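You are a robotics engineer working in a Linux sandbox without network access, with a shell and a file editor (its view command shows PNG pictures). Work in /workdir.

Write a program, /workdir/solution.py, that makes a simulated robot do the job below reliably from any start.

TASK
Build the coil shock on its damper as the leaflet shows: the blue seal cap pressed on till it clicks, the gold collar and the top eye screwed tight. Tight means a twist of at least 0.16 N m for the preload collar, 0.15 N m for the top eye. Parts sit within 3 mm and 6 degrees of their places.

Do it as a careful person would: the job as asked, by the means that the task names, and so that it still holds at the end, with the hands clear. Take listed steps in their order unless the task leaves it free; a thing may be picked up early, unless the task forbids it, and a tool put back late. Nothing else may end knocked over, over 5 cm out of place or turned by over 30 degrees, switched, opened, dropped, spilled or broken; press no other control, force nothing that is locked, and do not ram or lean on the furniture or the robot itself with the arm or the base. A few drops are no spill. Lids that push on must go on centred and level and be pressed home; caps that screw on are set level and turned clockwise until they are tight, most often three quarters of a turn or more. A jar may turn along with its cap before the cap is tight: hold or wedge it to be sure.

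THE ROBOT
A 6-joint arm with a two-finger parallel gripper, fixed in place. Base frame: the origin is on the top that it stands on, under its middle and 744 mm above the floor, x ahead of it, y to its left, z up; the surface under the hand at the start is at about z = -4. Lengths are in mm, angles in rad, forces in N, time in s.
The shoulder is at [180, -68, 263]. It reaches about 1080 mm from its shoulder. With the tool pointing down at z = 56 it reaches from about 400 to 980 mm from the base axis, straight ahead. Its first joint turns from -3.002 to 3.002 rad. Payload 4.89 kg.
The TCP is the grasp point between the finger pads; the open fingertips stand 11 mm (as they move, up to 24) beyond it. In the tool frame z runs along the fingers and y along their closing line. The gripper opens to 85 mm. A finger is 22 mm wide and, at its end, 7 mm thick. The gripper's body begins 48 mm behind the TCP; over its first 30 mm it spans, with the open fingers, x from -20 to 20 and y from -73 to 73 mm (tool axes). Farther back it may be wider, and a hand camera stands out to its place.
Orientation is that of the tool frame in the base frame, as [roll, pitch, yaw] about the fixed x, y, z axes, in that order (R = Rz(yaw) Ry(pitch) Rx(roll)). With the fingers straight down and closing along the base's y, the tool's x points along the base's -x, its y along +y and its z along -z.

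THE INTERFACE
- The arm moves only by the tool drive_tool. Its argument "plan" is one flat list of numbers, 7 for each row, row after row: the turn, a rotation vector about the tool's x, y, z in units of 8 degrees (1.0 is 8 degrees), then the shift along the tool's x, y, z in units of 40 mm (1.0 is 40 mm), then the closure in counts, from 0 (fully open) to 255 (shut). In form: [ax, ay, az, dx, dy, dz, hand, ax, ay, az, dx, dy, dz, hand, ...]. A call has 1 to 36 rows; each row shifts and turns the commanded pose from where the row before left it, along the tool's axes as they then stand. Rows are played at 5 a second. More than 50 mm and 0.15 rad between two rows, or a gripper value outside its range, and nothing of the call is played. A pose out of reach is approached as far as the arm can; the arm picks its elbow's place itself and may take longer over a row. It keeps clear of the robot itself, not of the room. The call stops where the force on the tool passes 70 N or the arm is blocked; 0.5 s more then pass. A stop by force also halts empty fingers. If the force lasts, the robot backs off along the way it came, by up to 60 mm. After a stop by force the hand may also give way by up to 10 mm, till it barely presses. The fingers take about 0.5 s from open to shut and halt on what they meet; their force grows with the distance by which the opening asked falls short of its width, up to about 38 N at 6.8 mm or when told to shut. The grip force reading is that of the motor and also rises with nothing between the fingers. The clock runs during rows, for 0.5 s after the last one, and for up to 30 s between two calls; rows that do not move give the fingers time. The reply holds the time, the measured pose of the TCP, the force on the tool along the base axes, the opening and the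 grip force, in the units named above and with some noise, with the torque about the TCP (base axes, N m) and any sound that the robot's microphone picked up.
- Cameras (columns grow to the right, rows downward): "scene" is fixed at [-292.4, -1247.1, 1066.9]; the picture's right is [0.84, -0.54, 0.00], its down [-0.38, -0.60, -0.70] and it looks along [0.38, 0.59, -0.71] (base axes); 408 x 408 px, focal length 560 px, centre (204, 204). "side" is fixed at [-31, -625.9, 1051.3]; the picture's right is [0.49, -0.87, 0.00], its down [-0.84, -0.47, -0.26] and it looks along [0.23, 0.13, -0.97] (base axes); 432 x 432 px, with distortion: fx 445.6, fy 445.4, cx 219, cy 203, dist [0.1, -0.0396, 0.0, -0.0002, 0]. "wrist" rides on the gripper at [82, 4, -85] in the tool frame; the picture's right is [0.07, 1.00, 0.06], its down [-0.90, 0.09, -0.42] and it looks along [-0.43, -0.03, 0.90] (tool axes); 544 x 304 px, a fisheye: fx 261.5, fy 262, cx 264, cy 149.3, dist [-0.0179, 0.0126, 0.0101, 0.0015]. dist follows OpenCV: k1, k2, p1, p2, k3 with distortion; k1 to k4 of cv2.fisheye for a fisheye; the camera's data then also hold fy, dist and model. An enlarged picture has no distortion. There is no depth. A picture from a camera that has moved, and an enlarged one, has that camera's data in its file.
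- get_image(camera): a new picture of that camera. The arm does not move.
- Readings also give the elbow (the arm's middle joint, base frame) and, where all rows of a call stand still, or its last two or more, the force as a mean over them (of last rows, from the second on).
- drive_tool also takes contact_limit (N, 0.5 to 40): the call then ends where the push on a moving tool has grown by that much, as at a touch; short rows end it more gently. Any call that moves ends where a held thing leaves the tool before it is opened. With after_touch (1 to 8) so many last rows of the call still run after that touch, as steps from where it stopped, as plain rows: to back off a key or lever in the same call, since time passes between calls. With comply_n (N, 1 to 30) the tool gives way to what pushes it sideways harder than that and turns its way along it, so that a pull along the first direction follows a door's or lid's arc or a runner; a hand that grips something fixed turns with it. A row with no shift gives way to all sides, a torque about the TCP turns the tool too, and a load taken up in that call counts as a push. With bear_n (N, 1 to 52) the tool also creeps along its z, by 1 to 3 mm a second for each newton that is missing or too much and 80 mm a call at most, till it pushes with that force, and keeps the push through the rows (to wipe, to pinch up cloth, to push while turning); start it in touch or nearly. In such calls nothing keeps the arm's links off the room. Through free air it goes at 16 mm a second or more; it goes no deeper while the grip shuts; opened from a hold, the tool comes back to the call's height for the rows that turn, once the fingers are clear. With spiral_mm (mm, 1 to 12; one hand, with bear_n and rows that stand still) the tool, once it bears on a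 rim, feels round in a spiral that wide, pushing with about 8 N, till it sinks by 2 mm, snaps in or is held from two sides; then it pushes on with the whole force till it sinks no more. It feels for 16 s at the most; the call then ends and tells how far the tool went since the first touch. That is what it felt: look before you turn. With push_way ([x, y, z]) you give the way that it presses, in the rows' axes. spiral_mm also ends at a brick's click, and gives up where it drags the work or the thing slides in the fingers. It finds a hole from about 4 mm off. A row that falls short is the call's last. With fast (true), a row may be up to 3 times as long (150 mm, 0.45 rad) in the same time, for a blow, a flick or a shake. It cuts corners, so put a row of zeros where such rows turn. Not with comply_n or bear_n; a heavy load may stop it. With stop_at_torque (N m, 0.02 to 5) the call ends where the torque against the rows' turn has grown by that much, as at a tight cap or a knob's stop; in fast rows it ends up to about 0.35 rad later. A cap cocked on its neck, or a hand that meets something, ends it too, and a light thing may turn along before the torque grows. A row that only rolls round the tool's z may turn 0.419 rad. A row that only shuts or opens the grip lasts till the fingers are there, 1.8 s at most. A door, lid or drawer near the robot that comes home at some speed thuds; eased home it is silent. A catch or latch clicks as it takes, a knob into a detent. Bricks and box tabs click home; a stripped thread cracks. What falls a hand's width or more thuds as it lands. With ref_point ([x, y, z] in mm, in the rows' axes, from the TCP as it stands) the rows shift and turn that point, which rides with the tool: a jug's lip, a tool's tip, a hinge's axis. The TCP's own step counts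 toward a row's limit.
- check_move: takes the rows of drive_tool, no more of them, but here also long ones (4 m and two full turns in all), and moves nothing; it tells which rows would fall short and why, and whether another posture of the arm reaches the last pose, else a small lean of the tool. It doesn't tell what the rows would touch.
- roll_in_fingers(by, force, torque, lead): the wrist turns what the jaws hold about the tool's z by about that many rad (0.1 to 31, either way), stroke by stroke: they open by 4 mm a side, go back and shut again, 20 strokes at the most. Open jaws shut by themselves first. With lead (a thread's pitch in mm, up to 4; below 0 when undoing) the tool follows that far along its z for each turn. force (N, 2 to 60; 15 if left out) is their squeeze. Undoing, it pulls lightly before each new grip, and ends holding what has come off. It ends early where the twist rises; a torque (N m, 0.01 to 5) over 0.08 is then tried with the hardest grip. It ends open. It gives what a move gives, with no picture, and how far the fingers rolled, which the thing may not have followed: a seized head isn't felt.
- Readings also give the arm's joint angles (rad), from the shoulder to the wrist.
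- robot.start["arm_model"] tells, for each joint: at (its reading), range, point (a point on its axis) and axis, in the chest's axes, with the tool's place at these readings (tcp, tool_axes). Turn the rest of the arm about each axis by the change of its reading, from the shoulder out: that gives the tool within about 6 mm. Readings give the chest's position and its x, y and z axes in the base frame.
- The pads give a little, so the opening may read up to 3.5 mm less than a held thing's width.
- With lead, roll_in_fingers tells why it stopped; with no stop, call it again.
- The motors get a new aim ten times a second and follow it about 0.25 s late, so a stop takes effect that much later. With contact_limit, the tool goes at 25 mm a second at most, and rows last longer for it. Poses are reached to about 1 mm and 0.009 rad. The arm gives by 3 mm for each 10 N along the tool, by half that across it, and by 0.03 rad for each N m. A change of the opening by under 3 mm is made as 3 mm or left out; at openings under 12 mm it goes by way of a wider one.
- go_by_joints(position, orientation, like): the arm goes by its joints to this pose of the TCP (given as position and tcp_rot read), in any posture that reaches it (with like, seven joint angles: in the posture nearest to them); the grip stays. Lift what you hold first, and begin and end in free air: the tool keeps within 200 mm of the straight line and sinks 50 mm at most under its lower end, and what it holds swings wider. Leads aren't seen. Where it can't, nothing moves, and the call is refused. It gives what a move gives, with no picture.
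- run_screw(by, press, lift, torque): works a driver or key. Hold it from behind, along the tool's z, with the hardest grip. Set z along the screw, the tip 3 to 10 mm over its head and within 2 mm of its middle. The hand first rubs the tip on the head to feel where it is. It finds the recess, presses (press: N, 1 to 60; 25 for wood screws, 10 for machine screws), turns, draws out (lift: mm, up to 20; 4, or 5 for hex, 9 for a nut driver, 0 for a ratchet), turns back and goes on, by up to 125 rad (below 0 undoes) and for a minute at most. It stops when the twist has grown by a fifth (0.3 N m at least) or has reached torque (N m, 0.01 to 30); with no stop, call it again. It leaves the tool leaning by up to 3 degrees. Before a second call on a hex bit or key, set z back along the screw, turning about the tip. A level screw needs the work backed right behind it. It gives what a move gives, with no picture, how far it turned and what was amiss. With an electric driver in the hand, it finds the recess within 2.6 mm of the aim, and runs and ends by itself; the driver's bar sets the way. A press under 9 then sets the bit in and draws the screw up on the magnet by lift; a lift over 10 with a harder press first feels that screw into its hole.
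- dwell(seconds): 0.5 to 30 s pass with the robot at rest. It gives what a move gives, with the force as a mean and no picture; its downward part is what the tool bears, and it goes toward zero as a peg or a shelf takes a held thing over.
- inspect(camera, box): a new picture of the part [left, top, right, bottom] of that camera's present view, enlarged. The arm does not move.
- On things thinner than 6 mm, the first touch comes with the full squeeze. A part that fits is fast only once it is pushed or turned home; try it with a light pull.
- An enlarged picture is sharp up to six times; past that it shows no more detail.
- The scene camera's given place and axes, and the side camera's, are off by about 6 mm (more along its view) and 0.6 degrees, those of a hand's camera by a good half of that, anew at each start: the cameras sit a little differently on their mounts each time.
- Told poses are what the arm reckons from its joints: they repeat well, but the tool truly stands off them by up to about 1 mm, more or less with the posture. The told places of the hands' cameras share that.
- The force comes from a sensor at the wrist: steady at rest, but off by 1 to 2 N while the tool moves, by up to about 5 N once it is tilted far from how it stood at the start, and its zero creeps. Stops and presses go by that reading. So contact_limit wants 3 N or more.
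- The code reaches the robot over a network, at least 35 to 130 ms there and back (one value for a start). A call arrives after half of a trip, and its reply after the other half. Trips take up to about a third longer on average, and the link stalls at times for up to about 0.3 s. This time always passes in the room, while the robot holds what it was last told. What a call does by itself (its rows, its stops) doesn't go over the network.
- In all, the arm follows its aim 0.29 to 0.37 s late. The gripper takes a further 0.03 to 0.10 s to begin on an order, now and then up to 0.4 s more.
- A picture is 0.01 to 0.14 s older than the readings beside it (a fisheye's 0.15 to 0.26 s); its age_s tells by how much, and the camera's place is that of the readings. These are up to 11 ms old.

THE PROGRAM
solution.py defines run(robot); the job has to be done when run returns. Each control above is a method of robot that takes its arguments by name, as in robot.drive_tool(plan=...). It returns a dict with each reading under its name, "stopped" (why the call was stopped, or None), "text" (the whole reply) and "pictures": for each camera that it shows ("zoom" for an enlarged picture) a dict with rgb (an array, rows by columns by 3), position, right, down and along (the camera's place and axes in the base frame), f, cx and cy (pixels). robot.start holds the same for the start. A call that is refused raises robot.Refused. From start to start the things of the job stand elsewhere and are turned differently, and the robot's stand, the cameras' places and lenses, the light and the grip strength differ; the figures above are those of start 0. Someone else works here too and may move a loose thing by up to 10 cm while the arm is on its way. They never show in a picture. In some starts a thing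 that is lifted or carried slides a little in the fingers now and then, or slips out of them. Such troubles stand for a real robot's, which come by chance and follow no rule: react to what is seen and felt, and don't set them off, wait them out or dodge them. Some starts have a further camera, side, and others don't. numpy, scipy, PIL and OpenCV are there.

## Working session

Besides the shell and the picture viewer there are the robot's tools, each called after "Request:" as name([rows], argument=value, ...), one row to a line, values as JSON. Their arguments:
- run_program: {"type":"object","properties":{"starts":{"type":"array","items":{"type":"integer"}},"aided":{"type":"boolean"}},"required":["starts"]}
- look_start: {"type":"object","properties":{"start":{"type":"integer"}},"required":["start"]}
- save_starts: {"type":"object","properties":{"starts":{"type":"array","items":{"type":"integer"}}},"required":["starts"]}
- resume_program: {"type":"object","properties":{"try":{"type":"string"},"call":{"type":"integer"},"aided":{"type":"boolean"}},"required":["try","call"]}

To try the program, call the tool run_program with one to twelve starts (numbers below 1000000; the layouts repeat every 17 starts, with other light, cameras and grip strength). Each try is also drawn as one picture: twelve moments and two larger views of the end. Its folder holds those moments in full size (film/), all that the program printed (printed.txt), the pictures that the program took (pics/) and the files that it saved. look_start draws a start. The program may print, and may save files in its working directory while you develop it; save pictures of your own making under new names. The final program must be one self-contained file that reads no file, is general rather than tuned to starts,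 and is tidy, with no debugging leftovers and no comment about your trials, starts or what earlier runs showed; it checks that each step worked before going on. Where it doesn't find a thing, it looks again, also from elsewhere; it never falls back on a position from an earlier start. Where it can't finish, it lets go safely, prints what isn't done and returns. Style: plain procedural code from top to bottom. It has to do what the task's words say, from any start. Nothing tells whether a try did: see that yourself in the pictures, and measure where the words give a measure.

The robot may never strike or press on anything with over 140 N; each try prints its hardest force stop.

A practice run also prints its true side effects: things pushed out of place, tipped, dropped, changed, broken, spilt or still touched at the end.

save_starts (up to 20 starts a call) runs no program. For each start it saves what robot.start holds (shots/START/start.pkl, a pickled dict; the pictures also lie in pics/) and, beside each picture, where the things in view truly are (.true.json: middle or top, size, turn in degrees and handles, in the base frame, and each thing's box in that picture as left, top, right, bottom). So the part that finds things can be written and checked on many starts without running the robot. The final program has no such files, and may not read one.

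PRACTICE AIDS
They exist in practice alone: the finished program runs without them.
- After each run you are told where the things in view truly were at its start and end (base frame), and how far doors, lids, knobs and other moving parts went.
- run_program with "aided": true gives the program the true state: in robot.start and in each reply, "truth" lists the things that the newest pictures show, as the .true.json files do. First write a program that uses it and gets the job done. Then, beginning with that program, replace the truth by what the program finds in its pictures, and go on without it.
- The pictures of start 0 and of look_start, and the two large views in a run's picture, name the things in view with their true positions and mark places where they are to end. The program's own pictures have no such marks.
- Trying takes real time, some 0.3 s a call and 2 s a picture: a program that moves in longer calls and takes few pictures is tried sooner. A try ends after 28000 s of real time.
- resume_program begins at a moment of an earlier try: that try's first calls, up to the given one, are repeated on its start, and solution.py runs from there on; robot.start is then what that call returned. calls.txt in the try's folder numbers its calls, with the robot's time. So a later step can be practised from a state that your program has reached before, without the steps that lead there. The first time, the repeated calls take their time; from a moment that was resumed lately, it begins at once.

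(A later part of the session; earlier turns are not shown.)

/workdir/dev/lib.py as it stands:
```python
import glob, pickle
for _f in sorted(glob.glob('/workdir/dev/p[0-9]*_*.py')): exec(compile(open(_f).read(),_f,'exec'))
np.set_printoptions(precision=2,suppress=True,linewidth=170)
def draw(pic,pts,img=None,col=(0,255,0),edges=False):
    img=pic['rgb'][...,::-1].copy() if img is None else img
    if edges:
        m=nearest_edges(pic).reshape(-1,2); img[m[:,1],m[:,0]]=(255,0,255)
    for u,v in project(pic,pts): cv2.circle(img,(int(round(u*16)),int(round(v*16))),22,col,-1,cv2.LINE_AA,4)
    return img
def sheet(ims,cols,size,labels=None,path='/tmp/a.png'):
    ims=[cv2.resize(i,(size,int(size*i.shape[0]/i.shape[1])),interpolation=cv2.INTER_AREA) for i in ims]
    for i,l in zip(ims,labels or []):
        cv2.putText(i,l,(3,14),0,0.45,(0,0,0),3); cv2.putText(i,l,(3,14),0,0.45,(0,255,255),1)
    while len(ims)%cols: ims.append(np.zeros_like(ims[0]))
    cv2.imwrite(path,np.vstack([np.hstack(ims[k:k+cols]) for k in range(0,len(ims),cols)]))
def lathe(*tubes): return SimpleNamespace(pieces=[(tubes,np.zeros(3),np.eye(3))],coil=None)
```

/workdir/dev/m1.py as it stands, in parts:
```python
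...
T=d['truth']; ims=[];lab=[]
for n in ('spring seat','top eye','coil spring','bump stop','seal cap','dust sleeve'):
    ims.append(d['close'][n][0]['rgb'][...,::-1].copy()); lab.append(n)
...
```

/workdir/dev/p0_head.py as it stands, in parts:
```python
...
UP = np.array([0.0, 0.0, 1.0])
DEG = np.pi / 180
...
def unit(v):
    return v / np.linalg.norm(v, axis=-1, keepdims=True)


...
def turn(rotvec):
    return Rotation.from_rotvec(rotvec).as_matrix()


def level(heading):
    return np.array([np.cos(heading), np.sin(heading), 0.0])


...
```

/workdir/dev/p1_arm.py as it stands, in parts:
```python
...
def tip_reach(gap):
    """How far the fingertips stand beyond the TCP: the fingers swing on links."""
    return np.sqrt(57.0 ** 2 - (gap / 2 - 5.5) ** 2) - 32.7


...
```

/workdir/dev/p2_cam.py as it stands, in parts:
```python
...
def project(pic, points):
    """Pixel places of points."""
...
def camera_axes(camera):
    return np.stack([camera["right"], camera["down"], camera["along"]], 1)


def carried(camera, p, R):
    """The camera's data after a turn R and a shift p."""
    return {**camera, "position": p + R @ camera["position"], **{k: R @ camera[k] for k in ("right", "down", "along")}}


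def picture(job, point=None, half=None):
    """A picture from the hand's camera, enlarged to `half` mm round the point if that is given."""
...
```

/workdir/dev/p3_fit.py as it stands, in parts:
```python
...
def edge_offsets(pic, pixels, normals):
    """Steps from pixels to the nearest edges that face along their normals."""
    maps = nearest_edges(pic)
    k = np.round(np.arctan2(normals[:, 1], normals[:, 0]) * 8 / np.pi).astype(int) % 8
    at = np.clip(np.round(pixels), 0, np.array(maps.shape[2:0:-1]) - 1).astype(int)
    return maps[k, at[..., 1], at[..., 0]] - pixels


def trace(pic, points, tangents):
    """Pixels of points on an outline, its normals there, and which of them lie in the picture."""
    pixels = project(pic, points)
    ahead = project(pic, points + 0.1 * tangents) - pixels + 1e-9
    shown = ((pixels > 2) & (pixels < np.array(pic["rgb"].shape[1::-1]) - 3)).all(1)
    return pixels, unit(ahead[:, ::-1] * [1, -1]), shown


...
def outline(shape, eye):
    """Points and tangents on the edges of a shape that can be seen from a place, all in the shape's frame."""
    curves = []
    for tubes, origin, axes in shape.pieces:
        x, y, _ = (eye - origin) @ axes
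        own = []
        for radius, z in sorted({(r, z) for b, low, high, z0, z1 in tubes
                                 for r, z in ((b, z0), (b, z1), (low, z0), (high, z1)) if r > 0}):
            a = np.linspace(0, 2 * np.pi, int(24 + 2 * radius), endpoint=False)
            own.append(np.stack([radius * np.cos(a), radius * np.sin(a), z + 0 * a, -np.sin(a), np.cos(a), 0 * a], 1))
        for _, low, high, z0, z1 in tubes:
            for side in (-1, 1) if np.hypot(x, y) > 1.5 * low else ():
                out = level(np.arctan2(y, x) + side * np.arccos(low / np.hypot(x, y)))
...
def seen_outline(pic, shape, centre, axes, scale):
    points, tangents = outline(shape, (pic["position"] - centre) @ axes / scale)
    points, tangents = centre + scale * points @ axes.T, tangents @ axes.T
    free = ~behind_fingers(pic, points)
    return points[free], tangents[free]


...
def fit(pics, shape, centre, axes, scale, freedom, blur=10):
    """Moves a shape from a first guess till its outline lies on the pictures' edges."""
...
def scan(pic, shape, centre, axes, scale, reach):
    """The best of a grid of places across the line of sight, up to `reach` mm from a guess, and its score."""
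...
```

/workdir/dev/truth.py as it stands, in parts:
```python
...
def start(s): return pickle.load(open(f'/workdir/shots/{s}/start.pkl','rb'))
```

View /tmp/a.png

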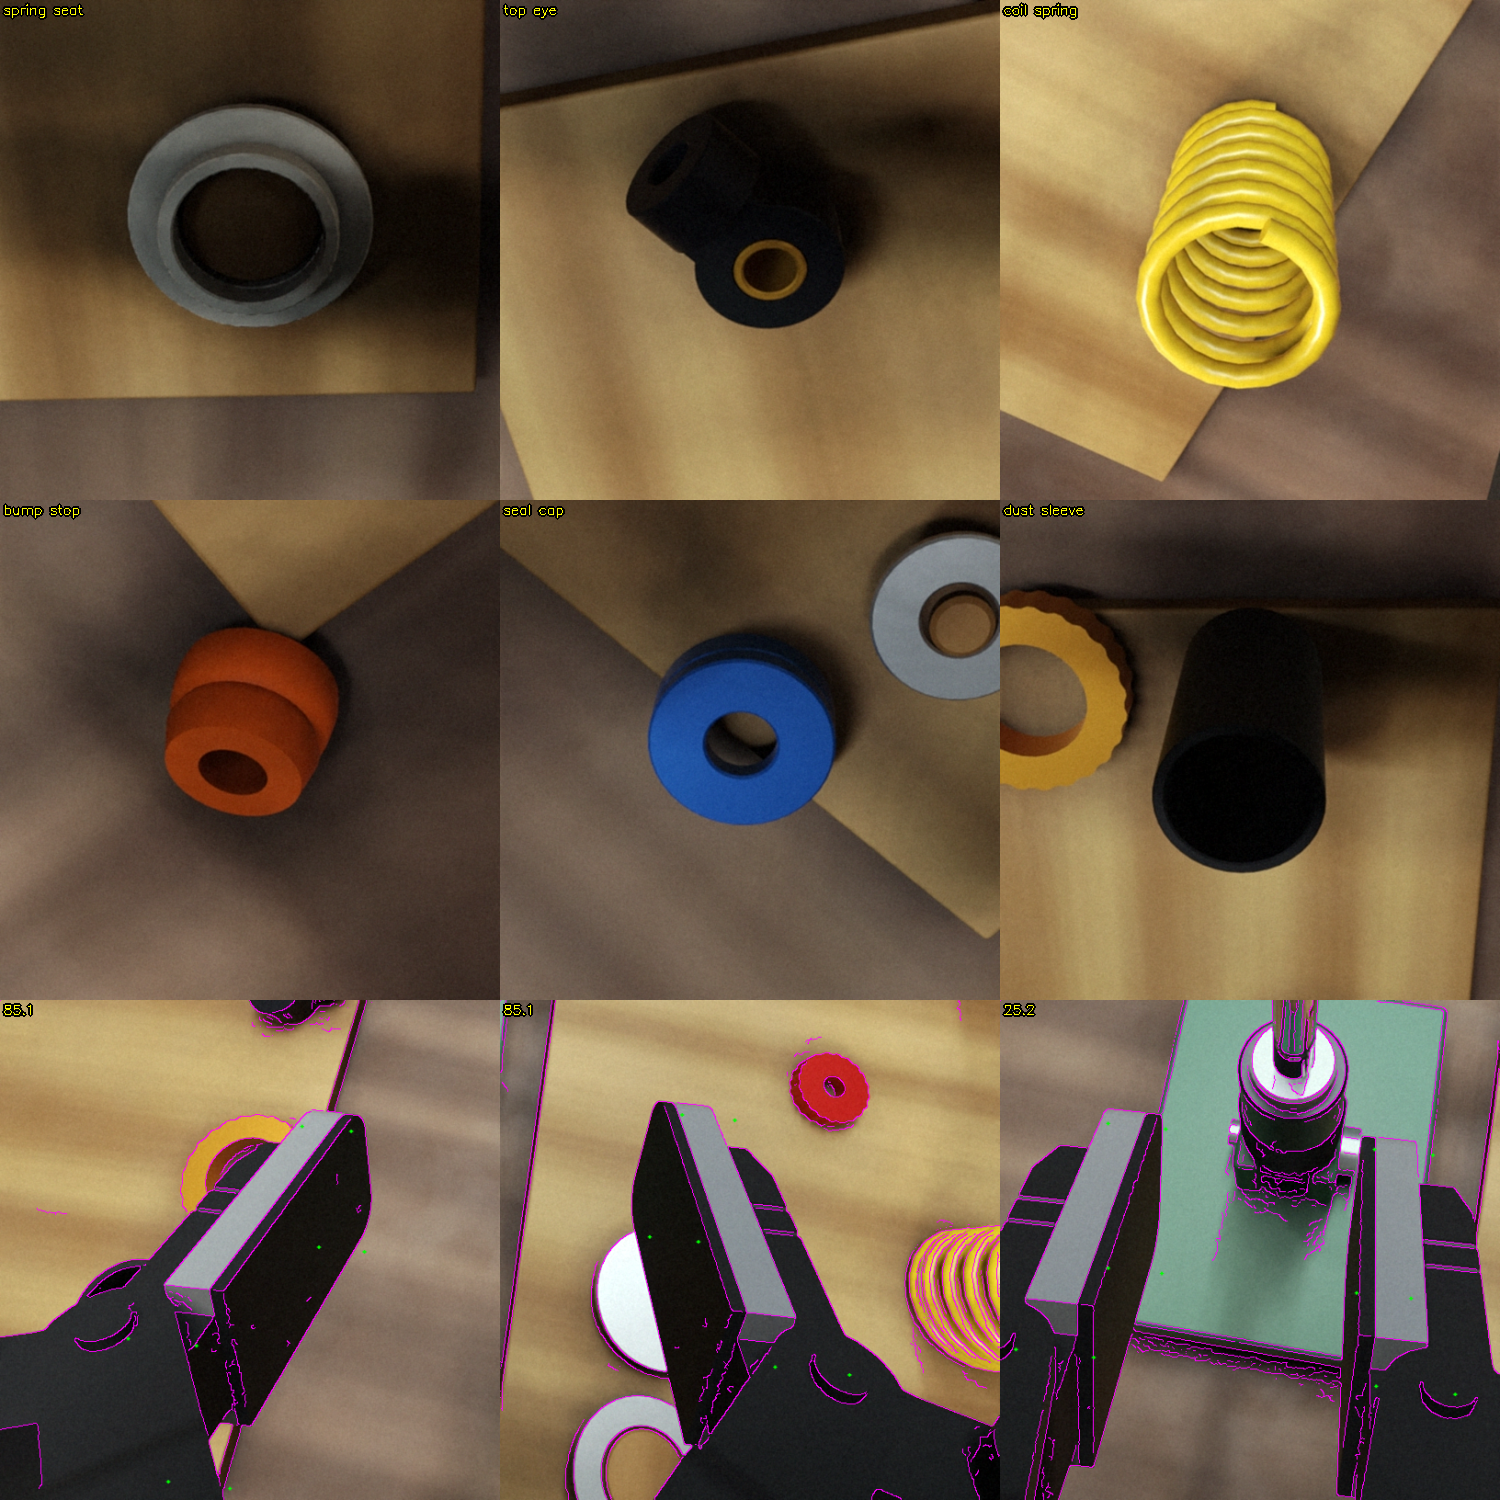

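```bash
cd /workdir/dev; cat > m2.py <<'EOF'
from lib import *
import json
def load(n):
    p=json.load(open(f'/workdir/runs/003_start0/pics/{n}_zoom.json')); return {k:np.array(v) if isinstance(v,list) else v for k,v in p.items()}
def ray(p,u,v): u*=544/500; v*=544/500; return unit(p['along']+(u-p['cx'])/p['f']*p['right']+(v-p['cy'])/p['f']*p['down'])
def meas(n,l,r,name):
    p=load(n); a,b=ray(p,*l),ray(p,*r); m=unit(a+b); t=np.hypot(215-p['position'][0],-451-p['position'][1])/np.hypot(*m[:2])
    print(name,p['position']+t*m+[0,0,4],'dia',round(t*np.linalg.norm(a-b),2))
meas('008',(216,100),(278,103),'tip top'); meas('008',(208,116),(286,119),'tip chamfer'); meas('008',(204,268),(277,270),'thread foot'); meas('008',(197,276),(283,279),'shoulder')
meas('012',(152,268),(323,268),'head top'); meas('012',(142,281),(331,281),'head chamfer'); meas('012',(130,308),(339,308),'body top'); meas('012',(119,322),(349,322),'body chamfer')
meas('013',(146,250),(336,250),'thread top'); meas('013',(154,335),(324,335),'thread foot')
EOF
python3 m2.py
```

```text
tip top [ 213.17 -450.6   184.22] dia 5.77
tip chamfer [ 213.24 -450.61  182.62] dia 7.35
thread foot [ 213.25 -450.62  164.91] dia 7.88
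shoulder [ 213.24 -450.61  163.76] dia 9.36
head top [ 213.14 -450.61  110.3 ] dia 18.46
head chamfer [ 213.08 -450.6   108.54] dia 20.65
body top [ 212.95 -450.57  104.75] dia 23.43
body chamfer [ 212.95 -450.57  102.7 ] dia 26.12
thread top [ 212.89 -450.56   76.65] dia 27.64
thread foot [ 212.98 -450.58   55.3 ] dia 27.81
```

```bash
cd /workdir/dev; python3 - <<'EOF'
s=open('p3_fit.py').read()
s=s.replace('''    curves = []
    for tubes, origin, axes in shape.pieces:
        x, y, _''','''    curves = [np.linspace([*a, *unit(b - a)], [*b, *unit(b - a)], 20) for a, b in np.array(shape.lines)]
    for tubes, origin, axes in shape.pieces:
        x, y, _''')
open('p3_fit.py','w').write(s)
s=open('lib.py').read()
s=s.replace("coil=None)","coil=None,lines=[])")
s+='''
def load(pat): return {int(f.split('start')[1].split('/')[0]):pickle.load(open(f,'rb')) for f in sorted(glob.glob(f'/workdir/runs/{pat}/**/data.pkl',recursive=True))}
def icp(fn,x,sig,blurs):
    """fn(x, frozen) -> list of (pic, points, tangents)"""
    x=np.array(x,float); x0=x.copy(); sig=np.array(sig,float)
    for blur in blurs:
        V=fn(x); dV=[fn(x+1e-3*sig*e) for e in np.eye(len(x))]
        A=[np.eye(len(x))]; b=[(x0-x)/sig]; M=[]
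        for i,(pic,P,Tn) in enumerate(V):
            px,n,sh=trace(pic,P,Tn); o=edge_offsets(pic,px,n); m=np.exp(-(o**2).sum(1)/2/blur**2)*sh; w=np.sqrt(m)/blur
            J=np.stack([((project(pic,d[i][1])-px)*n).sum(1)*1e3 for d in dV],1)
            A.append(J*w[:,None]); b.append((o*n).sum(1)*w); M.append(m[sh])
        x+=sig*np.linalg.lstsq(np.vstack(A),np.concatenate(b),rcond=None)[0]
    return x,np.concatenate(M).mean()
'''
open('lib.py','w').write(s)
EOF
cat > m3.py <<'EOF'
from lib import *
def pads(g,yi=1.6,yo=7.2,L=37.5,dz=0,yf=0,xf=-11):
    t=tip_reach(g)+dz; ls=[]
    for s in(-1,1):
        for x,y in((11,yi),(11,yo),(xf,yf)): ls.append([[x,s*(g/2+y),t-35],[x,s*(g/2+y),t-6]])
        ls.append([[11,s*(g/2+yi+.5),t-L],[11,s*(g/2+yo-.5),t-L]])
        ls.append([[-6,s*(g/2+yf),t],[6,s*(g/2+yf),t]])
    return SimpleNamespace(pieces=[],coil=None,lines=ls)
if __name__=='__main__':
  D=load('008_*'); ims=[]; out={}
  for s,d in D.items():
    g,p=d['fingers'][2]
    sc,c=scan(p,pads(g),np.zeros(3),np.eye(3),1,10)
    f=fit([p],pads(g),c,np.eye(3),1,[3,3,3,.002,.002,.002,0],12)
    def fn(x):
        R=turn(x[3:6]); o=[]
        for g,p in d['fingers']:
            P,Tn=outline(pads(g,x[6],x[7],x[8],x[9]*(g<50),x[10]),p['position']); o.append((p,P@R.T+x[:3],Tn@R.T))
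        return o
    x,m=icp(fn,[*f.centre,0,0,0,1.6,7.2,37.5,0,0],[3,3,3,.005,.005,.005,1,1,1,1,1],[16,14,12,10,8,6,5,4,3,2,2,2,1.5,1.5])
    print(s,x[:3],x[3:6]*1000,x[6:],round(m,2))
    out[s]=x
    ims+=[draw(p,P) for p,P,_ in fn(x)]
  sheet(ims[:9],3,400); pickle.dump(out,open('/tmp/cal.pkl','wb'))
EOF
python3 m3.py
```

```text
0 [-0.95 -1.65  7.73] [-6.2   6.04  7.4 ] [ 1.69  6.78 40.9  -0.9   0.14] 0.79
3 [ 4.16  0.33 -4.39] [ 4.58 -1.73 -2.06] [ 1.68  6.74 37.51 -0.35  0.14] 0.95
5 [ 2.33  0.32 -5.39] [-4.84 -1.28  3.4 ] [ 1.73  6.82 37.56 -0.25  0.18] 0.95
6 [2.17 5.37 0.18] [-5.76  0.4   5.95] [ 1.7   6.83 37.62 -0.24  0.18] 0.94
8 [ 2.   -1.39 -9.68] [ 0.78 -0.83 -2.2 ] [ 1.57  6.6  37.42 -0.35 -0.01] 0.95
```

View /tmp/a.png

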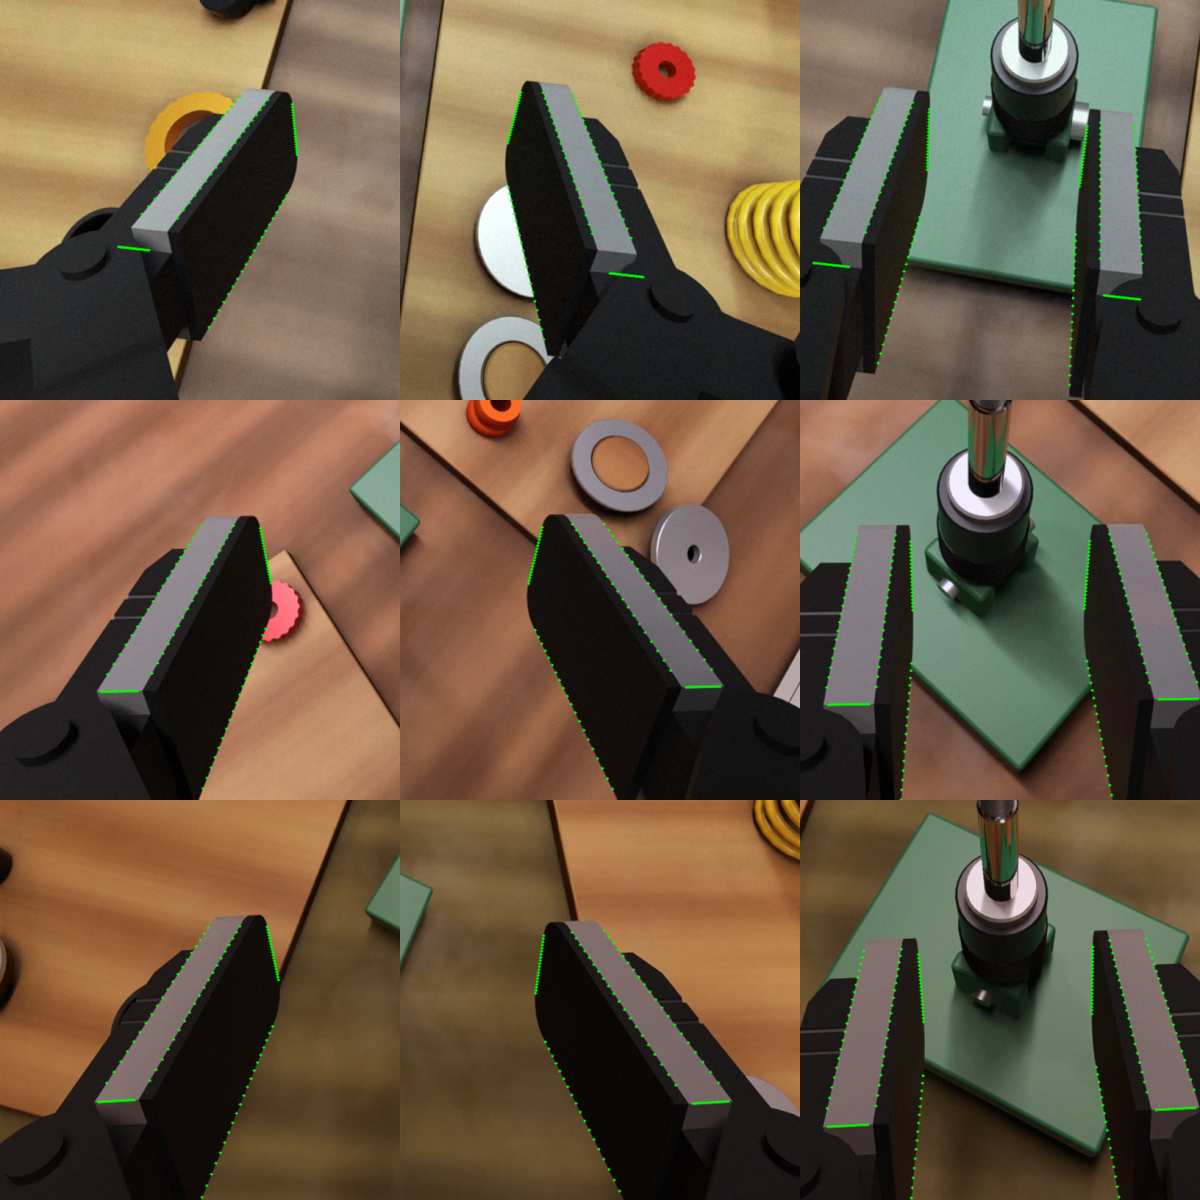

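```bash
cd /workdir/dev; cat >> p3_fit.py <<'EOF'

def locate(pics, shape, guesses, scale, reach, freedom, keep=4):
    """The best fit from the most promising of several guesses (centre, axes), searched in the first picture."""
    starts = sorted(((*scan(pics[0], shape, centre, axes, scale, reach), axes) for centre, axes in guesses),
                    key=lambda start: -start[0])
    return max((fit(pics, shape, centre, axes, scale, freedom) for _, centre, axes in starts[:keep]),
               key=lambda found: found.score)

EOF
cat > m4.py <<'EOF'
from lib import *
from m3 import pads
def calib(d):
    g,p=d['fingers'][2]; sh=pads(g,1.68,6.77,37.5,-.3,.14)
    f=locate([p],sh,[(k*unit(p['position']),np.eye(3)) for k in range(-15,16,3)],1,10,[3,3,3,.003,.003,.003,0])
    def fn(x):
        R=turn(x[3:6]); o=[]
        for g,p in d['fingers']:
            P,Tn=outline(pads(g,1.68,6.77,37.5,-.3*(g<50),.14),p['position']); o.append((p,P@R.T+x[:3],Tn@R.T))
        return o
    x,m=icp(fn,[*f.centre,0,0,0],[3,3,3,.005,.005,.005],[10,8,6,5,4,3,2,2,2,1.5,1.5])
    R=turn(x[3:6]); true=carried(d['mount'],-R.T@x[:3],R.T)
    def fix(pic):
        Rt=Rotation.from_matrix(camera_axes(pic)@camera_axes(d['mount']).T).as_matrix(); pt=pic['position']-Rt@d['mount']['position']
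        c=carried(true,pt,Rt); return {**pic,**{k:c[k] for k in('position','right','down','along')},'hand':(pt,Rt,85)}
    d['over']=fix(d['over']); d['tiles']=[(c,fix(p)) for c,p in d['tiles']]; d['damper']=[fix(p[0]) for p in d['damper']]
    d['close']={n:[fix(p) for p in ps] for n,ps in d['close'].items()}; d['cal']=(x,m)
    return d
def damper(x):
    rt,rc,rr,rh,rhc,rb,rbc,rth,zc,zs,zh,zhc,zb,zbc,zt=x
    return lathe((0,rt,rc,zc,185),(0,rt,rt,zs,zc),(0,rr,rr,zh,zs),(0,rh,rhc,zhc,zh),(0,rh,rh,zb,zhc),(0,rb,rbc,zbc,zb),(0,rb,rb,zt,zbc),(0,rth,rth,54,zt))
if __name__=='__main__':
  D={s:calib(d) for s,d in load('008_*').items()}
  for d in D.values():
      for g,p in d['fingers']: p.pop('edges')
  pickle.dump(D,open('/tmp/D.pkl','wb'))
  ims=[]
  X=[3.85,2.9,4.7,10.4,9.3,13.1,11.7,13.8,183.3,163.5,110.3,108.6,104.7,102.7,76.6]
  for s,d in D.items():
    t=d['truth']['shock damper']; sc=t['size'][2]/185; c=np.array([*t['centre'][:2],t['foot_top_z'][0]])
    print(s,d['cal'][0][:3],d['cal'][0][3:]*1e3,d['cal'][1],c,sc)
    sh=damper(X)
    f=fit(d['damper'],sh,c,np.eye(3),sc,[2,2,2,0,0,0,.01],14); print('  all',f.centre-c,f.scale/sc,f.score)
    for p in d['damper']:
        g=fit([p],sh,f.centre,np.eye(3),f.scale,[2,2,0,0,0,0,0],8); print('    ',g.centre-f.centre,round(g.score,2))
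        ims.append(draw(p,seen_outline(p,sh,g.centre,g.axes,g.scale)[0]))
  sheet([ims[i] for i in (0,1,4,5,8,9)],3,520)
EOF
python3 m4.py
```

```text
0 [-0.89 -1.65  7.72] [-5.8   7.62  7.74] 0.9443070795541658 [ 215. -451.   -4.] 1.0
  all [-1.11  0.17 -4.07] 1.0224046058334875 0.6690217622626303
     [ 0.08 -0.03  0.  ] 0.68
     [-0.08  0.17  0.  ] 0.7
     [-0.28  0.12  0.  ] 0.71
     [ 0.23 -0.41  0.  ] 0.68
3 [ 4.11  0.34 -4.42] [ 4.48 -3.1  -2.27] 0.9468788612847029 [171. 501.  -5.] 1.0108108108108107
  all [-0.29  0.4  -5.95] 1.030639566951504 0.644634548199234
     [0.17 0.14 0.  ] 0.69
     [ 0.24 -0.08  0.  ] 0.68
     [-0.33 -0.37  0.  ] 0.69
     [-0.06  0.25  0.  ] 0.71
5 [ 2.46  0.32 -5.49] [-4.75  0.72  3.56] 0.9450164813880394 [ 227. -552.   -6.] 1.0108108108108107
  all [ 0.19 -0.24 -5.04] 1.0294384196403206 0.6622799296898888
     [ 0.04 -0.11  0.  ] 0.7
     [-0.32  0.3   0.  ] 0.66
     [-0.08  0.07  0.  ] 0.7
     [ 0.22 -0.03  0.  ] 0.68
6 [2.28 5.36 0.06] [-5.85  2.81  5.92] 0.9274453630931339 [ 344. -452.   -7.] 1.0162162162162163
  all [ 0.01 -0.59 -7.34] 1.0331726130294157 0.584865097372682
     [ 0.07 -0.55  0.  ] 0.65
     [-0.08  0.72  0.  ] 0.61
     [-0.3  -0.35  0.  ] 0.67
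     [0.04 0.06 0.  ] 0.64
8 [ 1.63 -1.4  -9.41] [ 0.44 -3.27 -2.54] 0.8917394760744095 [ 253. -465.   -1.] 1.0108108108108107
  all [ 0.6  -0.29 -6.75] 1.037416875337307 0.6315381112984271
     [ 0.15 -0.61  0.  ] 0.72
     [-0.08  0.32  0.  ] 0.73
     [-0.08 -0.16  0.  ] 0.73
     [0.45 0.27 0.  ] 0.71
```

View /tmp/a.png

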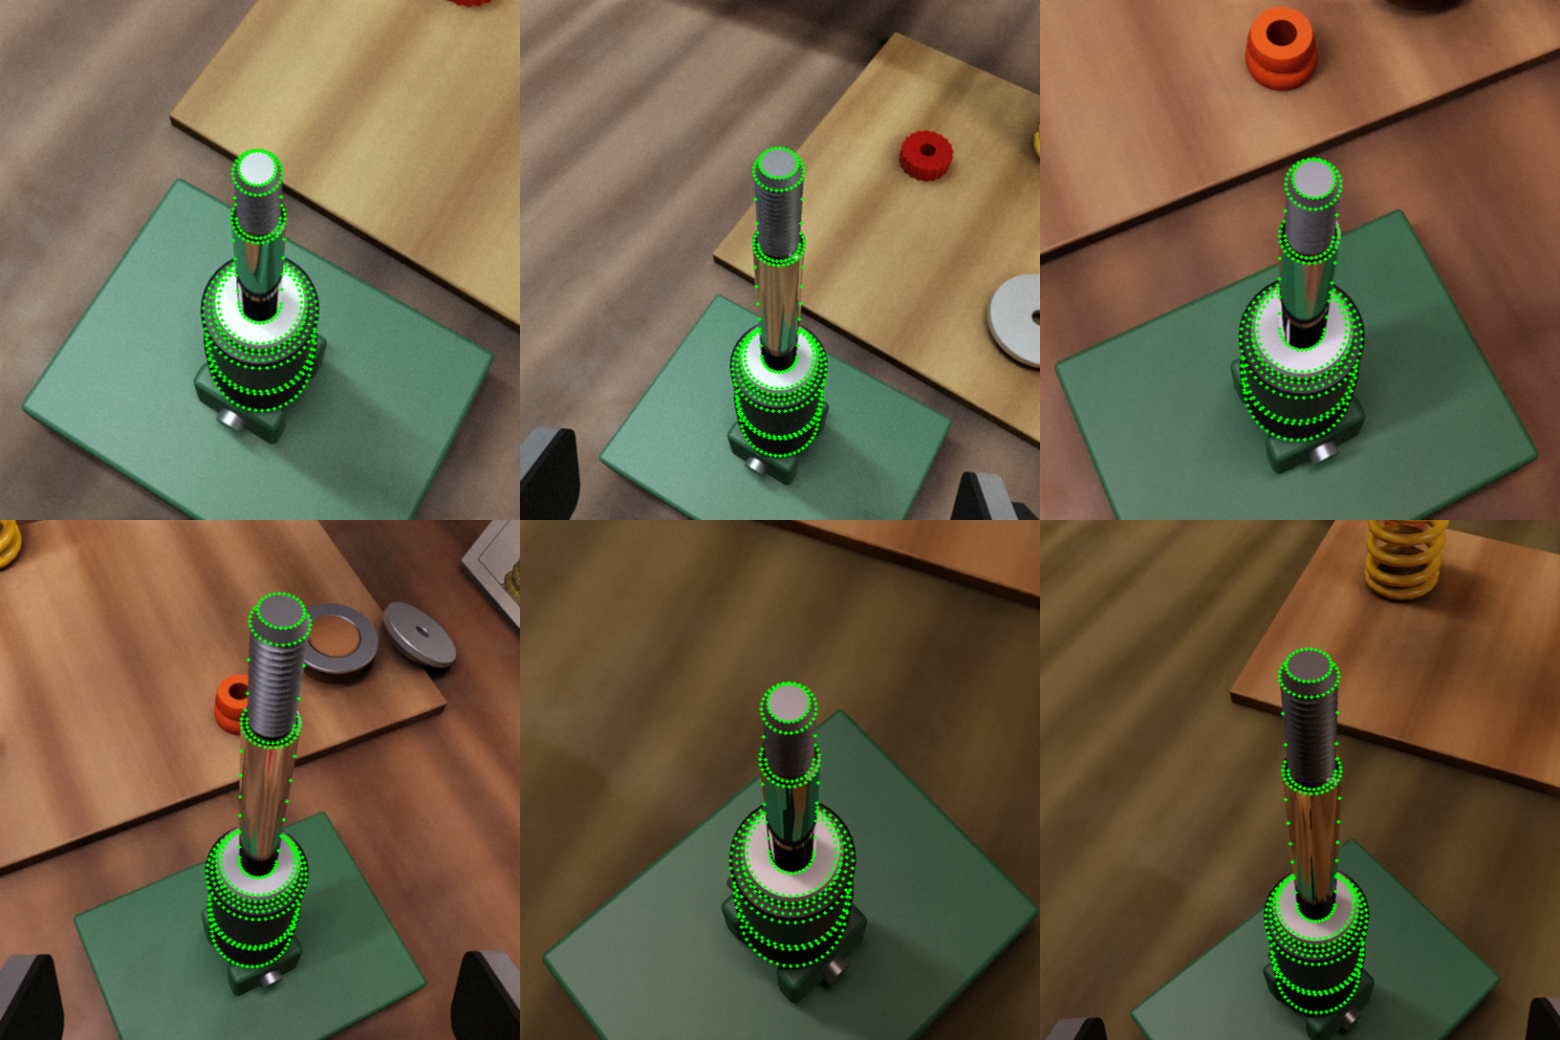

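```bash
cd /workdir/dev; cat > m5.py <<'EOF'
import lib, sys
from lib import *
from m4 import damper
D=pickle.load(open('/tmp/D.pkl','rb'))
real_inside=lib.inside
def shape_step(make,X,obs,blur,sig=0.5):
    A=[np.eye(len(X))]; b=[np.zeros(len(X))]
    for pic,f in obs:
        cache={}
        def ins(sh,pts):
            if 'v' not in cache: cache['v']=real_inside(sh,pts)
            return cache['v']
        lib.inside=ins
        def pts(X):
            P,T=outline(make(X),(pic['position']-f.centre)@f.axes/f.scale); return f.centre+f.scale*P@f.axes.T,T@f.axes.T
        try:
            P,T=pts(X); px,n,sh=trace(pic,P,T); o=edge_offsets(pic,px,n); w=np.sqrt(np.exp(-(o**2).sum(1)/2/blur**2)*sh)/blur
            J=np.stack([((project(pic,pts(X+1e-5*e)[0])-px)*n).sum(1)*1e5*sig for e in np.eye(len(X))],1)*w[:,None]
            N=n*w[:,None]; r=(o*n).sum(1)*w; Q=np.linalg.qr(N)[0]
            A.append(J-Q@(Q.T@J)); b.append(r-Q@(Q.T@r))
        except (IndexError,ValueError): pass
        lib.inside=real_inside
    return X+sig*np.linalg.lstsq(np.vstack(A),np.concatenate(b),rcond=None)[0]
def tilts(angles): return [np.eye(3)]+[turn(a*DEG*level(h*np.pi/4)) for a in angles for h in range(8)]
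def eye(x):
    rs,ri,hs,zc,rd,hd,rb,rbi,hb=x
    return SimpleNamespace(lines=[],coil=None,pieces=[([(ri,rs,rs,-zc,-zc+hs)],np.zeros(3),np.eye(3)),([(rb,rd,rd,-hd,hd),(rbi,rb,rb,-hb,hb)],np.zeros(3),turn([0,np.pi/2,0]))])
M={'preload collar':(lambda x:lathe((x[0],x[1],x[1],-x[2],x[2])),[14.7,24.2,5.5]),
 'thrust washer':(lambda x:lathe((x[0],x[1],x[1],-x[2],x[2])),[14.1,22.7,1.05]),
 'spring seat':(lambda x:lathe((x[0],x[1],x[1],-x[2],x[3]),(x[0],x[4],x[4],x[3],x[2])),[14.1,22.7,4.4,-.9,16.3]),
 'seal cap':(lambda x:lathe((x[0],x[1],x[1],x[3],x[2]),(10.5,x[1],x[1],-x[2],x[3])),[5.4,13.2,4.9,1.1]),
 'bump washer':(lambda x:lathe((x[0],x[1],x[1],-x[2],x[2])),[5.4,11.8,1.05]),
 'bump stop':(lambda x:lathe((x[0],x[1],x[2],-x[3],x[4]),(x[0],x[5],x[6],x[7],x[3]),(x[0],x[8],x[8],x[4],x[7])),[5.1,12.3,11.4,8.9,-1.1,11.4,9.8,1.2,10.6]),
 'dust sleeve':(lambda x:lathe((x[0],x[1],x[1],-x[2],x[2])),[14.1,16.1,30.6]),
 'spring retainer':(lambda x:lathe((x[0],x[1],x[1],x[2],4.4),(x[0],16.3,16.3,-4.4,x[2])),[4.4,22.7,.9]),
 'rebound ring':(lambda x:lathe((x[0],x[1],x[1],-x[2],x[2])),[4.3,13.4,4.4]),
 'coil spring':(lambda x:SimpleNamespace(lines=[],pieces=[],coil=x),[19.7,2.4,10.85,38]),
 'top eye':(eye,[10.4,3.9,11.1,23.3,12.4,7.1,5.9,4.4,7.6])}
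ims=[];lab=[]
obs=[]; X=np.array([3.85,2.9,4.7,10.4,9.3,13.1,11.7,13.8,183.3,163.5,110.3,108.6,104.7,102.7,76.6])
X[:8]*=1.03; X[8:]=185-(185-X[8:])*1.03
def scale(d): return d['truth']['shock damper']['size'][2]/185
for s,d in D.items():
    t=d['truth']['shock damper']; c=np.array([*t['centre'][:2],t['foot_top_z'][0]]); d['c']=c
    d['f']=fit(d['damper'],damper(X),c,np.eye(3),scale(d),[2,2,2,0,0,0,0],14)
for blur in (5,4,3,2,2,1.5):
    obs=[]
    for d in D.values():
        d['f']=fit(d['damper'],damper(X),d['f'].centre,np.eye(3),scale(d),[2,2,2,0,0,0,0],5)
        obs+=[(p,fit([p],damper(X),d['f'].centre,np.eye(3),scale(d),[2,2,0,0,0,0,0],5)) for p in d['damper']]
    X=shape_step(damper,X,obs,blur)
print('damper',X,np.mean([f.score for _,f in obs]),[d['f'].centre-d['c'] for d in D.values()])
for d in D.values():
    for p in d['damper']: p.pop('edges')
for n,(make,X) in M.items():
    X=np.array(X,float); F={}
    for s,d in D.items():
        t=d['truth'][n]; c=np.array(t['centre']); G=tilts([24]) if t['tilt']>5 else tilts([])
        if n=='top eye': G=[turn(UP*h*np.pi/12)@turn([0,t['tilt']*DEG,0]) for h in range(24)]
        if n=='coil spring':
            G=[turn(UP*h*np.pi/6) for h in range(12)]
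            if t['tilt']>45: G=[turn(UP*h*np.pi/18)@turn([0,np.pi/2,0])@turn(UP*k*np.pi/2) for h in range(18) for k in range(4)]
        F[s]=locate(d['close'][n],make(X),[(c,g) for g in G],scale(d),3,[2,2,2,.1,.1,.1,0])
    for blur in (6,4,3,2,2,1.5):
        X=shape_step(make,X,[(p,F[s]) for s,d in D.items() for p in d['close'][n]],blur)
        F={s:fit(d['close'][n],make(X),F[s].centre,F[s].axes,scale(d),[2,2,2,.1,.1,.1,0],4) for s,d in D.items()}
    print(n,X)
    print('   ',' | '.join(f"{F[s].centre-d['truth'][n]['centre']} t{np.arccos(F[s].axes[2,2])/DEG:.1f}/{d['truth'][n]['tilt']} {F[s].score:.2f}" for s,d in D.items()))
    p=D[5]['close'][n][0]; f=F[5]; ims.append(draw(p,seen_outline(p,make(X),f.centre,f.axes,f.scale)[0])[72:472,72:472]); lab.append(n)
    for d in D.values():
        for p in d['close'][n]: p.pop('edges')
sheet(ims,4,400,lab)
EOF
time python3 m5.py
```

```text
damper [  3.94   3.01   4.94  10.35  10.29  13.88  12.61  14.66 183.32 163.64 109.43 105.85 100.29 101.29  76.14] 0.7966513035196545 [array([-1.22,  0.31, -0.01]), array([-0.29,  0.41, -0.34]), array([ 0.23, -0.13,  0.33]), array([-0.07, -0.78, -1.72]), array([ 0.68, -0.29, -0.86])]
preload collar [15.04 24.48  5.34]
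    [-0.37  0.5   0.57] t0.6/0 0.77 | [-0.16  0.08  0.18] t0.3/0 0.74 | [ 0.42 -0.45  1.  ] t0.2/0 0.77 | [-0.44 -0.46  0.58] t0.3/0 0.74 | [ 0.13 -0.56  2.  ] t0.1/0 0.77
thrust washer [14.26 23.57  0.08]
    [-0.29  0.12  1.52] t1.9/0 0.81 | [ 0.23 -0.15  0.68] t0.7/0 0.78 | [0.83 0.46 0.25] t2.3/0 0.77 | [-0.11 -0.53  1.19] t2.5/0 0.80 | [-0.01 -0.24  0.75] t2.4/0 0.78
spring seat [14.3  23.78  4.05 -1.88 17.  ]
    [-0.67  0.29  0.02] t0.3/0 0.84 | [-0.04  0.51 -0.23] t0.2/0 0.86 | [ 0.27  0.91 -0.36] t0.3/0 0.84 | [-0.73 -1.43  0.34] t0.5/0 0.82 | [ 0.19 -0.98  1.38] t0.1/0 0.81
seal cap [ 5.41 13.68  5.    1.54]
    [-1.1   0.17 -1.03] t1.1/0 0.79 | [0.49 0.6  0.91] t0.7/0 0.76 | [-0.29 -0.11  0.87] t1.0/0 0.78 | [ 0.34 -0.74 -1.13] t0.7/0 0.80 | [-0.11 -0.36 -0.36] t0.7/0 0.84
bump washer [ 5.65 12.06  0.64]
    [-0.92  0.21  0.67] t0.5/0 0.89 | [0.33 0.06 0.01] t2.6/0 0.79 | [0.15 0.02 0.31] t0.8/0 0.81 | [-0.52 -0.84  0.56] t0.1/0 0.91 | [0.19 0.41 1.61] t1.3/0 0.87
bump stop [ 5.26 12.48 11.54  8.88  0.67 11.55 10.45  1.22 11.14]
    [-0.88  0.44  0.36] t25.6/25 0.75 | [ 0.46  0.39 -0.51] t0.7/0 0.65 | [0.47 0.06 0.93] t0.1/0 0.72 | [ 0.49 -0.27 -0.56] t0.5/0 0.58 | [ 0.15 -0.38  0.91] t0.3/0 0.71
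dust sleeve [14.7  16.89 30.8 ]
    [-1.21  0.75 -0.8 ] t0.2/0 0.82 | [-0.5   0.77  0.18] t0.2/0 0.89 | [0.23 0.42 0.75] t0.3/0 0.84 | [-0.92 -0.8  -0.83] t0.4/0 0.80 | [ 0.03 -0.63  0.99] t0.2/0 0.87
spring retainer [ 4.48 23.58  0.76]
    [-1.24  0.34 -0.46] t0.4/0 0.86 | [0.17 0.22 0.5 ] t24.4/25 0.85 | [0.01 0.41 0.86] t0.5/0 0.81 | [ 0.22 -1.56  0.33] t0.9/0 0.82 | [ 0.42 -0.57  0.08] t0.3/0 0.72
rebound ring [ 4.28 13.66  4.39]
    [-1.37  0.36  0.76] t1.3/0 0.58 | [ 0.39  0.72 -0.65] t0.7/0 0.65 | [-0.5   0.19  0.57] t24.4/24 0.68 | [-0.19 -0.91  0.62] t0.3/0 0.64 | [-0.56 -0.76 -1.07] t1.9/0 0.39Traceback (most recent call last):
  File "/workdir/dev/m5.py", line 63, in <module>
    F[s]=locate(d['close'][n],make(X),[(c,g) for g in G],scale(d),3,[2,2,2,.1,.1,.1,0])
         ~~~~~~^^^^^^^^^^^^^^^^^^^^^^^^^^^^^^^^^^^^^^^^^^^^^^^^^^^^^^^^^^^^^^^^^^^^^^^^
  File "/workdir/dev/p3_fit.py", line 152, in locate
    starts = sorted(((*scan(pics[0], shape, centre, axes, scale, reach), axes) for centre, axes in guesses),
                    key=lambda start: -start[0])
  File "/workdir/dev/p3_fit.py", line 152, in <genexpr>
    starts = sorted(((*scan(pics[0], shape, centre, axes, scale, reach), axes) for centre, axes in guesses),
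                       ~~~~^^^^^^^^^^^^^^^^^^^^^^^^^^^^^^^^^^^^^^^^^^^^
  File "/workdir/dev/p3_fit.py", line 137, in scan
    points, tangents = seen_outline(pic, shape, centre, axes, scale)
                       ~~~~~~~~~~~~^^^^^^^^^^^^^^^^^^^^^^^^^^^^^^^^^
  File "/workdir/dev/p3_fit.py", line 99, in seen_outline
    points, tangents = outline(shape, (pic["position"] - centre) @ axes / scale)
                       ~~~~~~~^^^^^^^^^^^^^^^^^^^^^^^^^^^^^^^^^^^^^^^^^^^^^^^^^^
  File "/workdir/dev/p3_fit.py", line 74, in outline
    if shape.coil:
       ^^^^^^^^^^
ValueError: The truth value of an array with more than one element is ambiguous. Use a.any() or a.all()

real	0m27.833s
user	0m33.971s
sys	0m0.352s
```

View /tmp/a.png

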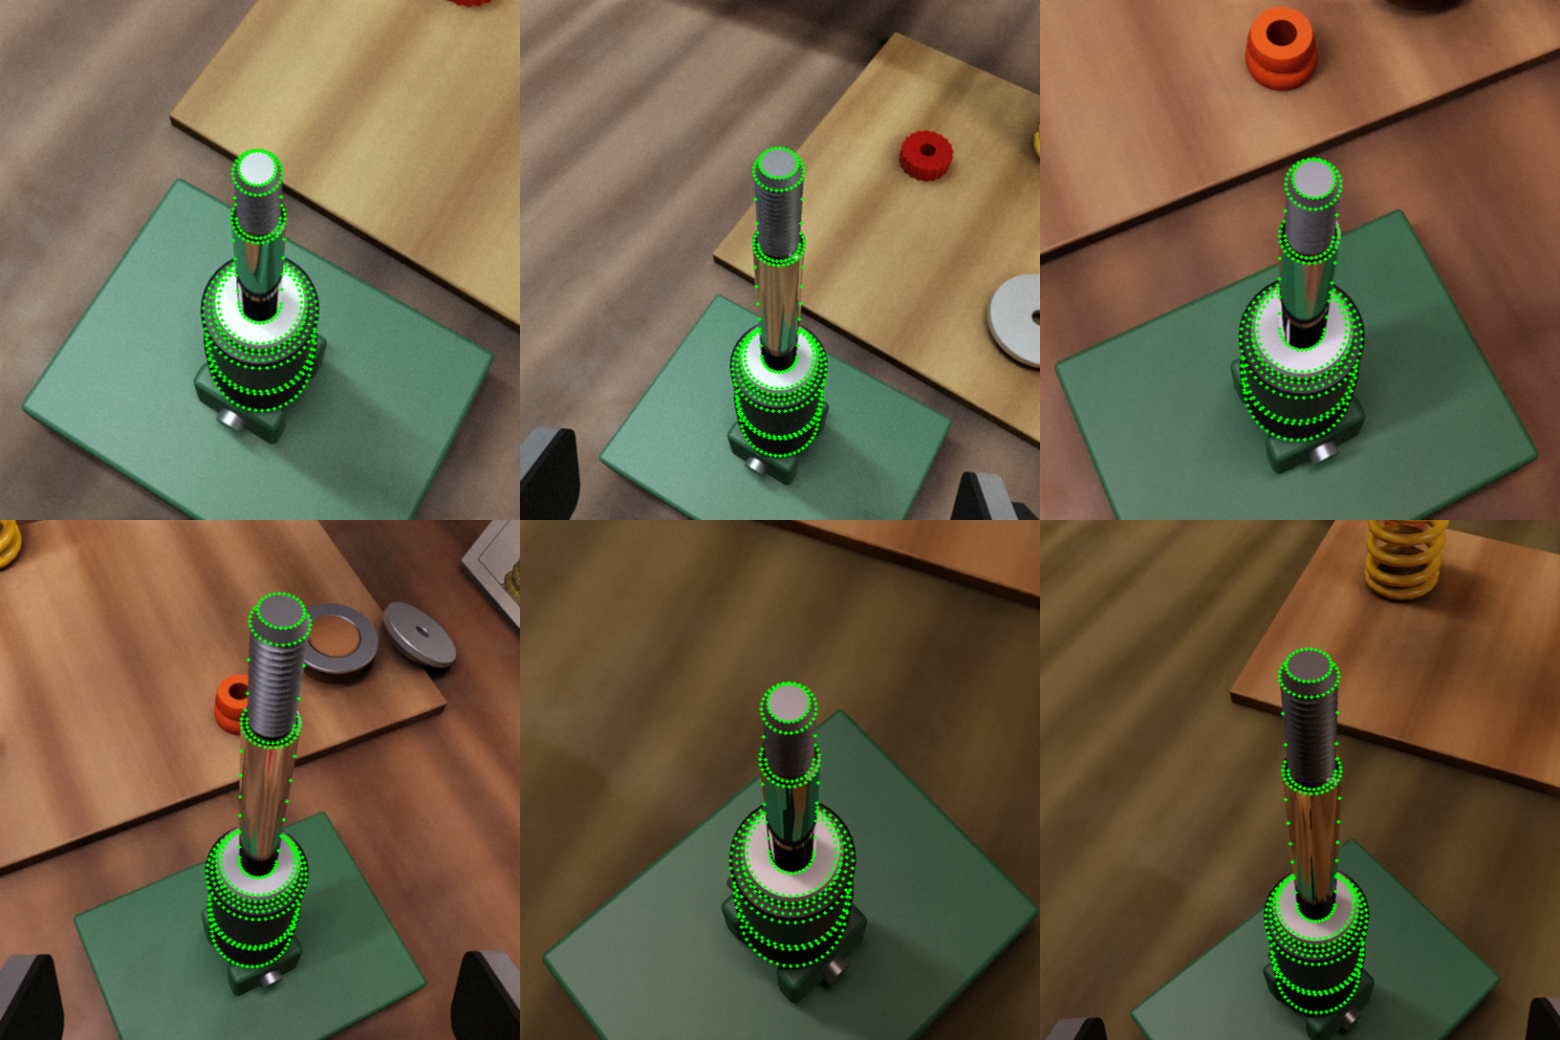

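```bash
cd /workdir/dev; python3 - <<'EOF'
s=open('m2.py').read()
s=s.replace("return {k:np.array(v) if isinstance(v,list) else v for k,v in p.items()}","""pic={k:np.array(v) if isinstance(v,list) else v for k,v in p.items()}
    x=d['cal'][0]; R=turn(x[3:6]); true=carried(d['mount'],-R.T@x[:3],R.T)
    Rt=Rotation.from_matrix(camera_axes(pic)@camera_axes(d['mount']).T).as_matrix(); pt=pic['position']-Rt@d['mount']['position']
    c=carried(true,pt,Rt); return {**pic,**{k:c[k] for k in('position','right','down','along')}}
d=pickle.load(open('/tmp/D.pkl','rb'))[0]""").replace("215-p","213.8-p").replace("-451-p","-450.7-p")
open('m2.py','w').write(s)
s=open('m5.py').read()
s=s.replace("coil=x)","coil=tuple(x))").replace("[19.7,2.4,10.85,38]","[21.2,2.6,10.85,38]")
s=s.replace("    X=np.array(X,float); F={}","    if n not in ('coil spring','top eye','bump stop','rebound ring'): continue\n    X=np.array(X,float); F={}")
s=s.replace("    p=D[5]['close'][n][0]; f=F[5]; ims","    for s in (3,5,8): p=D[s]['close'][n][0]; f=F[s]; ims").replace("sheet(ims,4,400","sheet(ims,4,380")
open('m5.py','w').write(s)
EOF
python3 m2.py; python3 m5.py | tail -4
```

```text
tip top [ 213.71 -450.68  184.89] dia 6.13
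tip chamfer [ 213.78 -450.7   183.18] dia 7.81
thread foot [ 213.85 -450.71  164.23] dia 8.39
shoulder [ 213.84 -450.71  163.  ] dia 9.97
head top [ 213.72 -450.68  109.61] dia 19.67
head chamfer [ 213.66 -450.67  107.72] dia 22.0
body top [ 213.54 -450.65  103.65] dia 24.97
body chamfer [ 213.54 -450.65  101.45] dia 27.85
thread top [ 213.57 -450.65   73.42] dia 29.53
thread foot [ 213.74 -450.69   50.36] dia 29.77
coil spring [21.16  2.56 10.85 37.95]
    [ 0.02 -0.14  0.23] t0.7/0 0.65 | [ 0.21 -0.92  2.21] t0.2/0 0.61 | [-0.1   0.31 -1.86] t1.1/0 0.62 | [ 0.1  -0.11  0.28] t1.5/0 0.64 | [0.33 0.63 1.35] t90.6/90 0.40
top eye [10.15  4.41 10.77 23.03 12.24  7.09  5.95  4.52  7.46]
    [ 1.26 -3.86 -0.61] t98.1/98 0.75 | [ 1.75  5.45 -0.51] t97.7/98 0.77 | [-2.75  5.77 -0.17] t97.8/98 0.72 | [ 4.07  0.2  -1.53] t112.0/112 0.80 | [-3.29 -1.3  -1.74] t100.6/98 0.14
```

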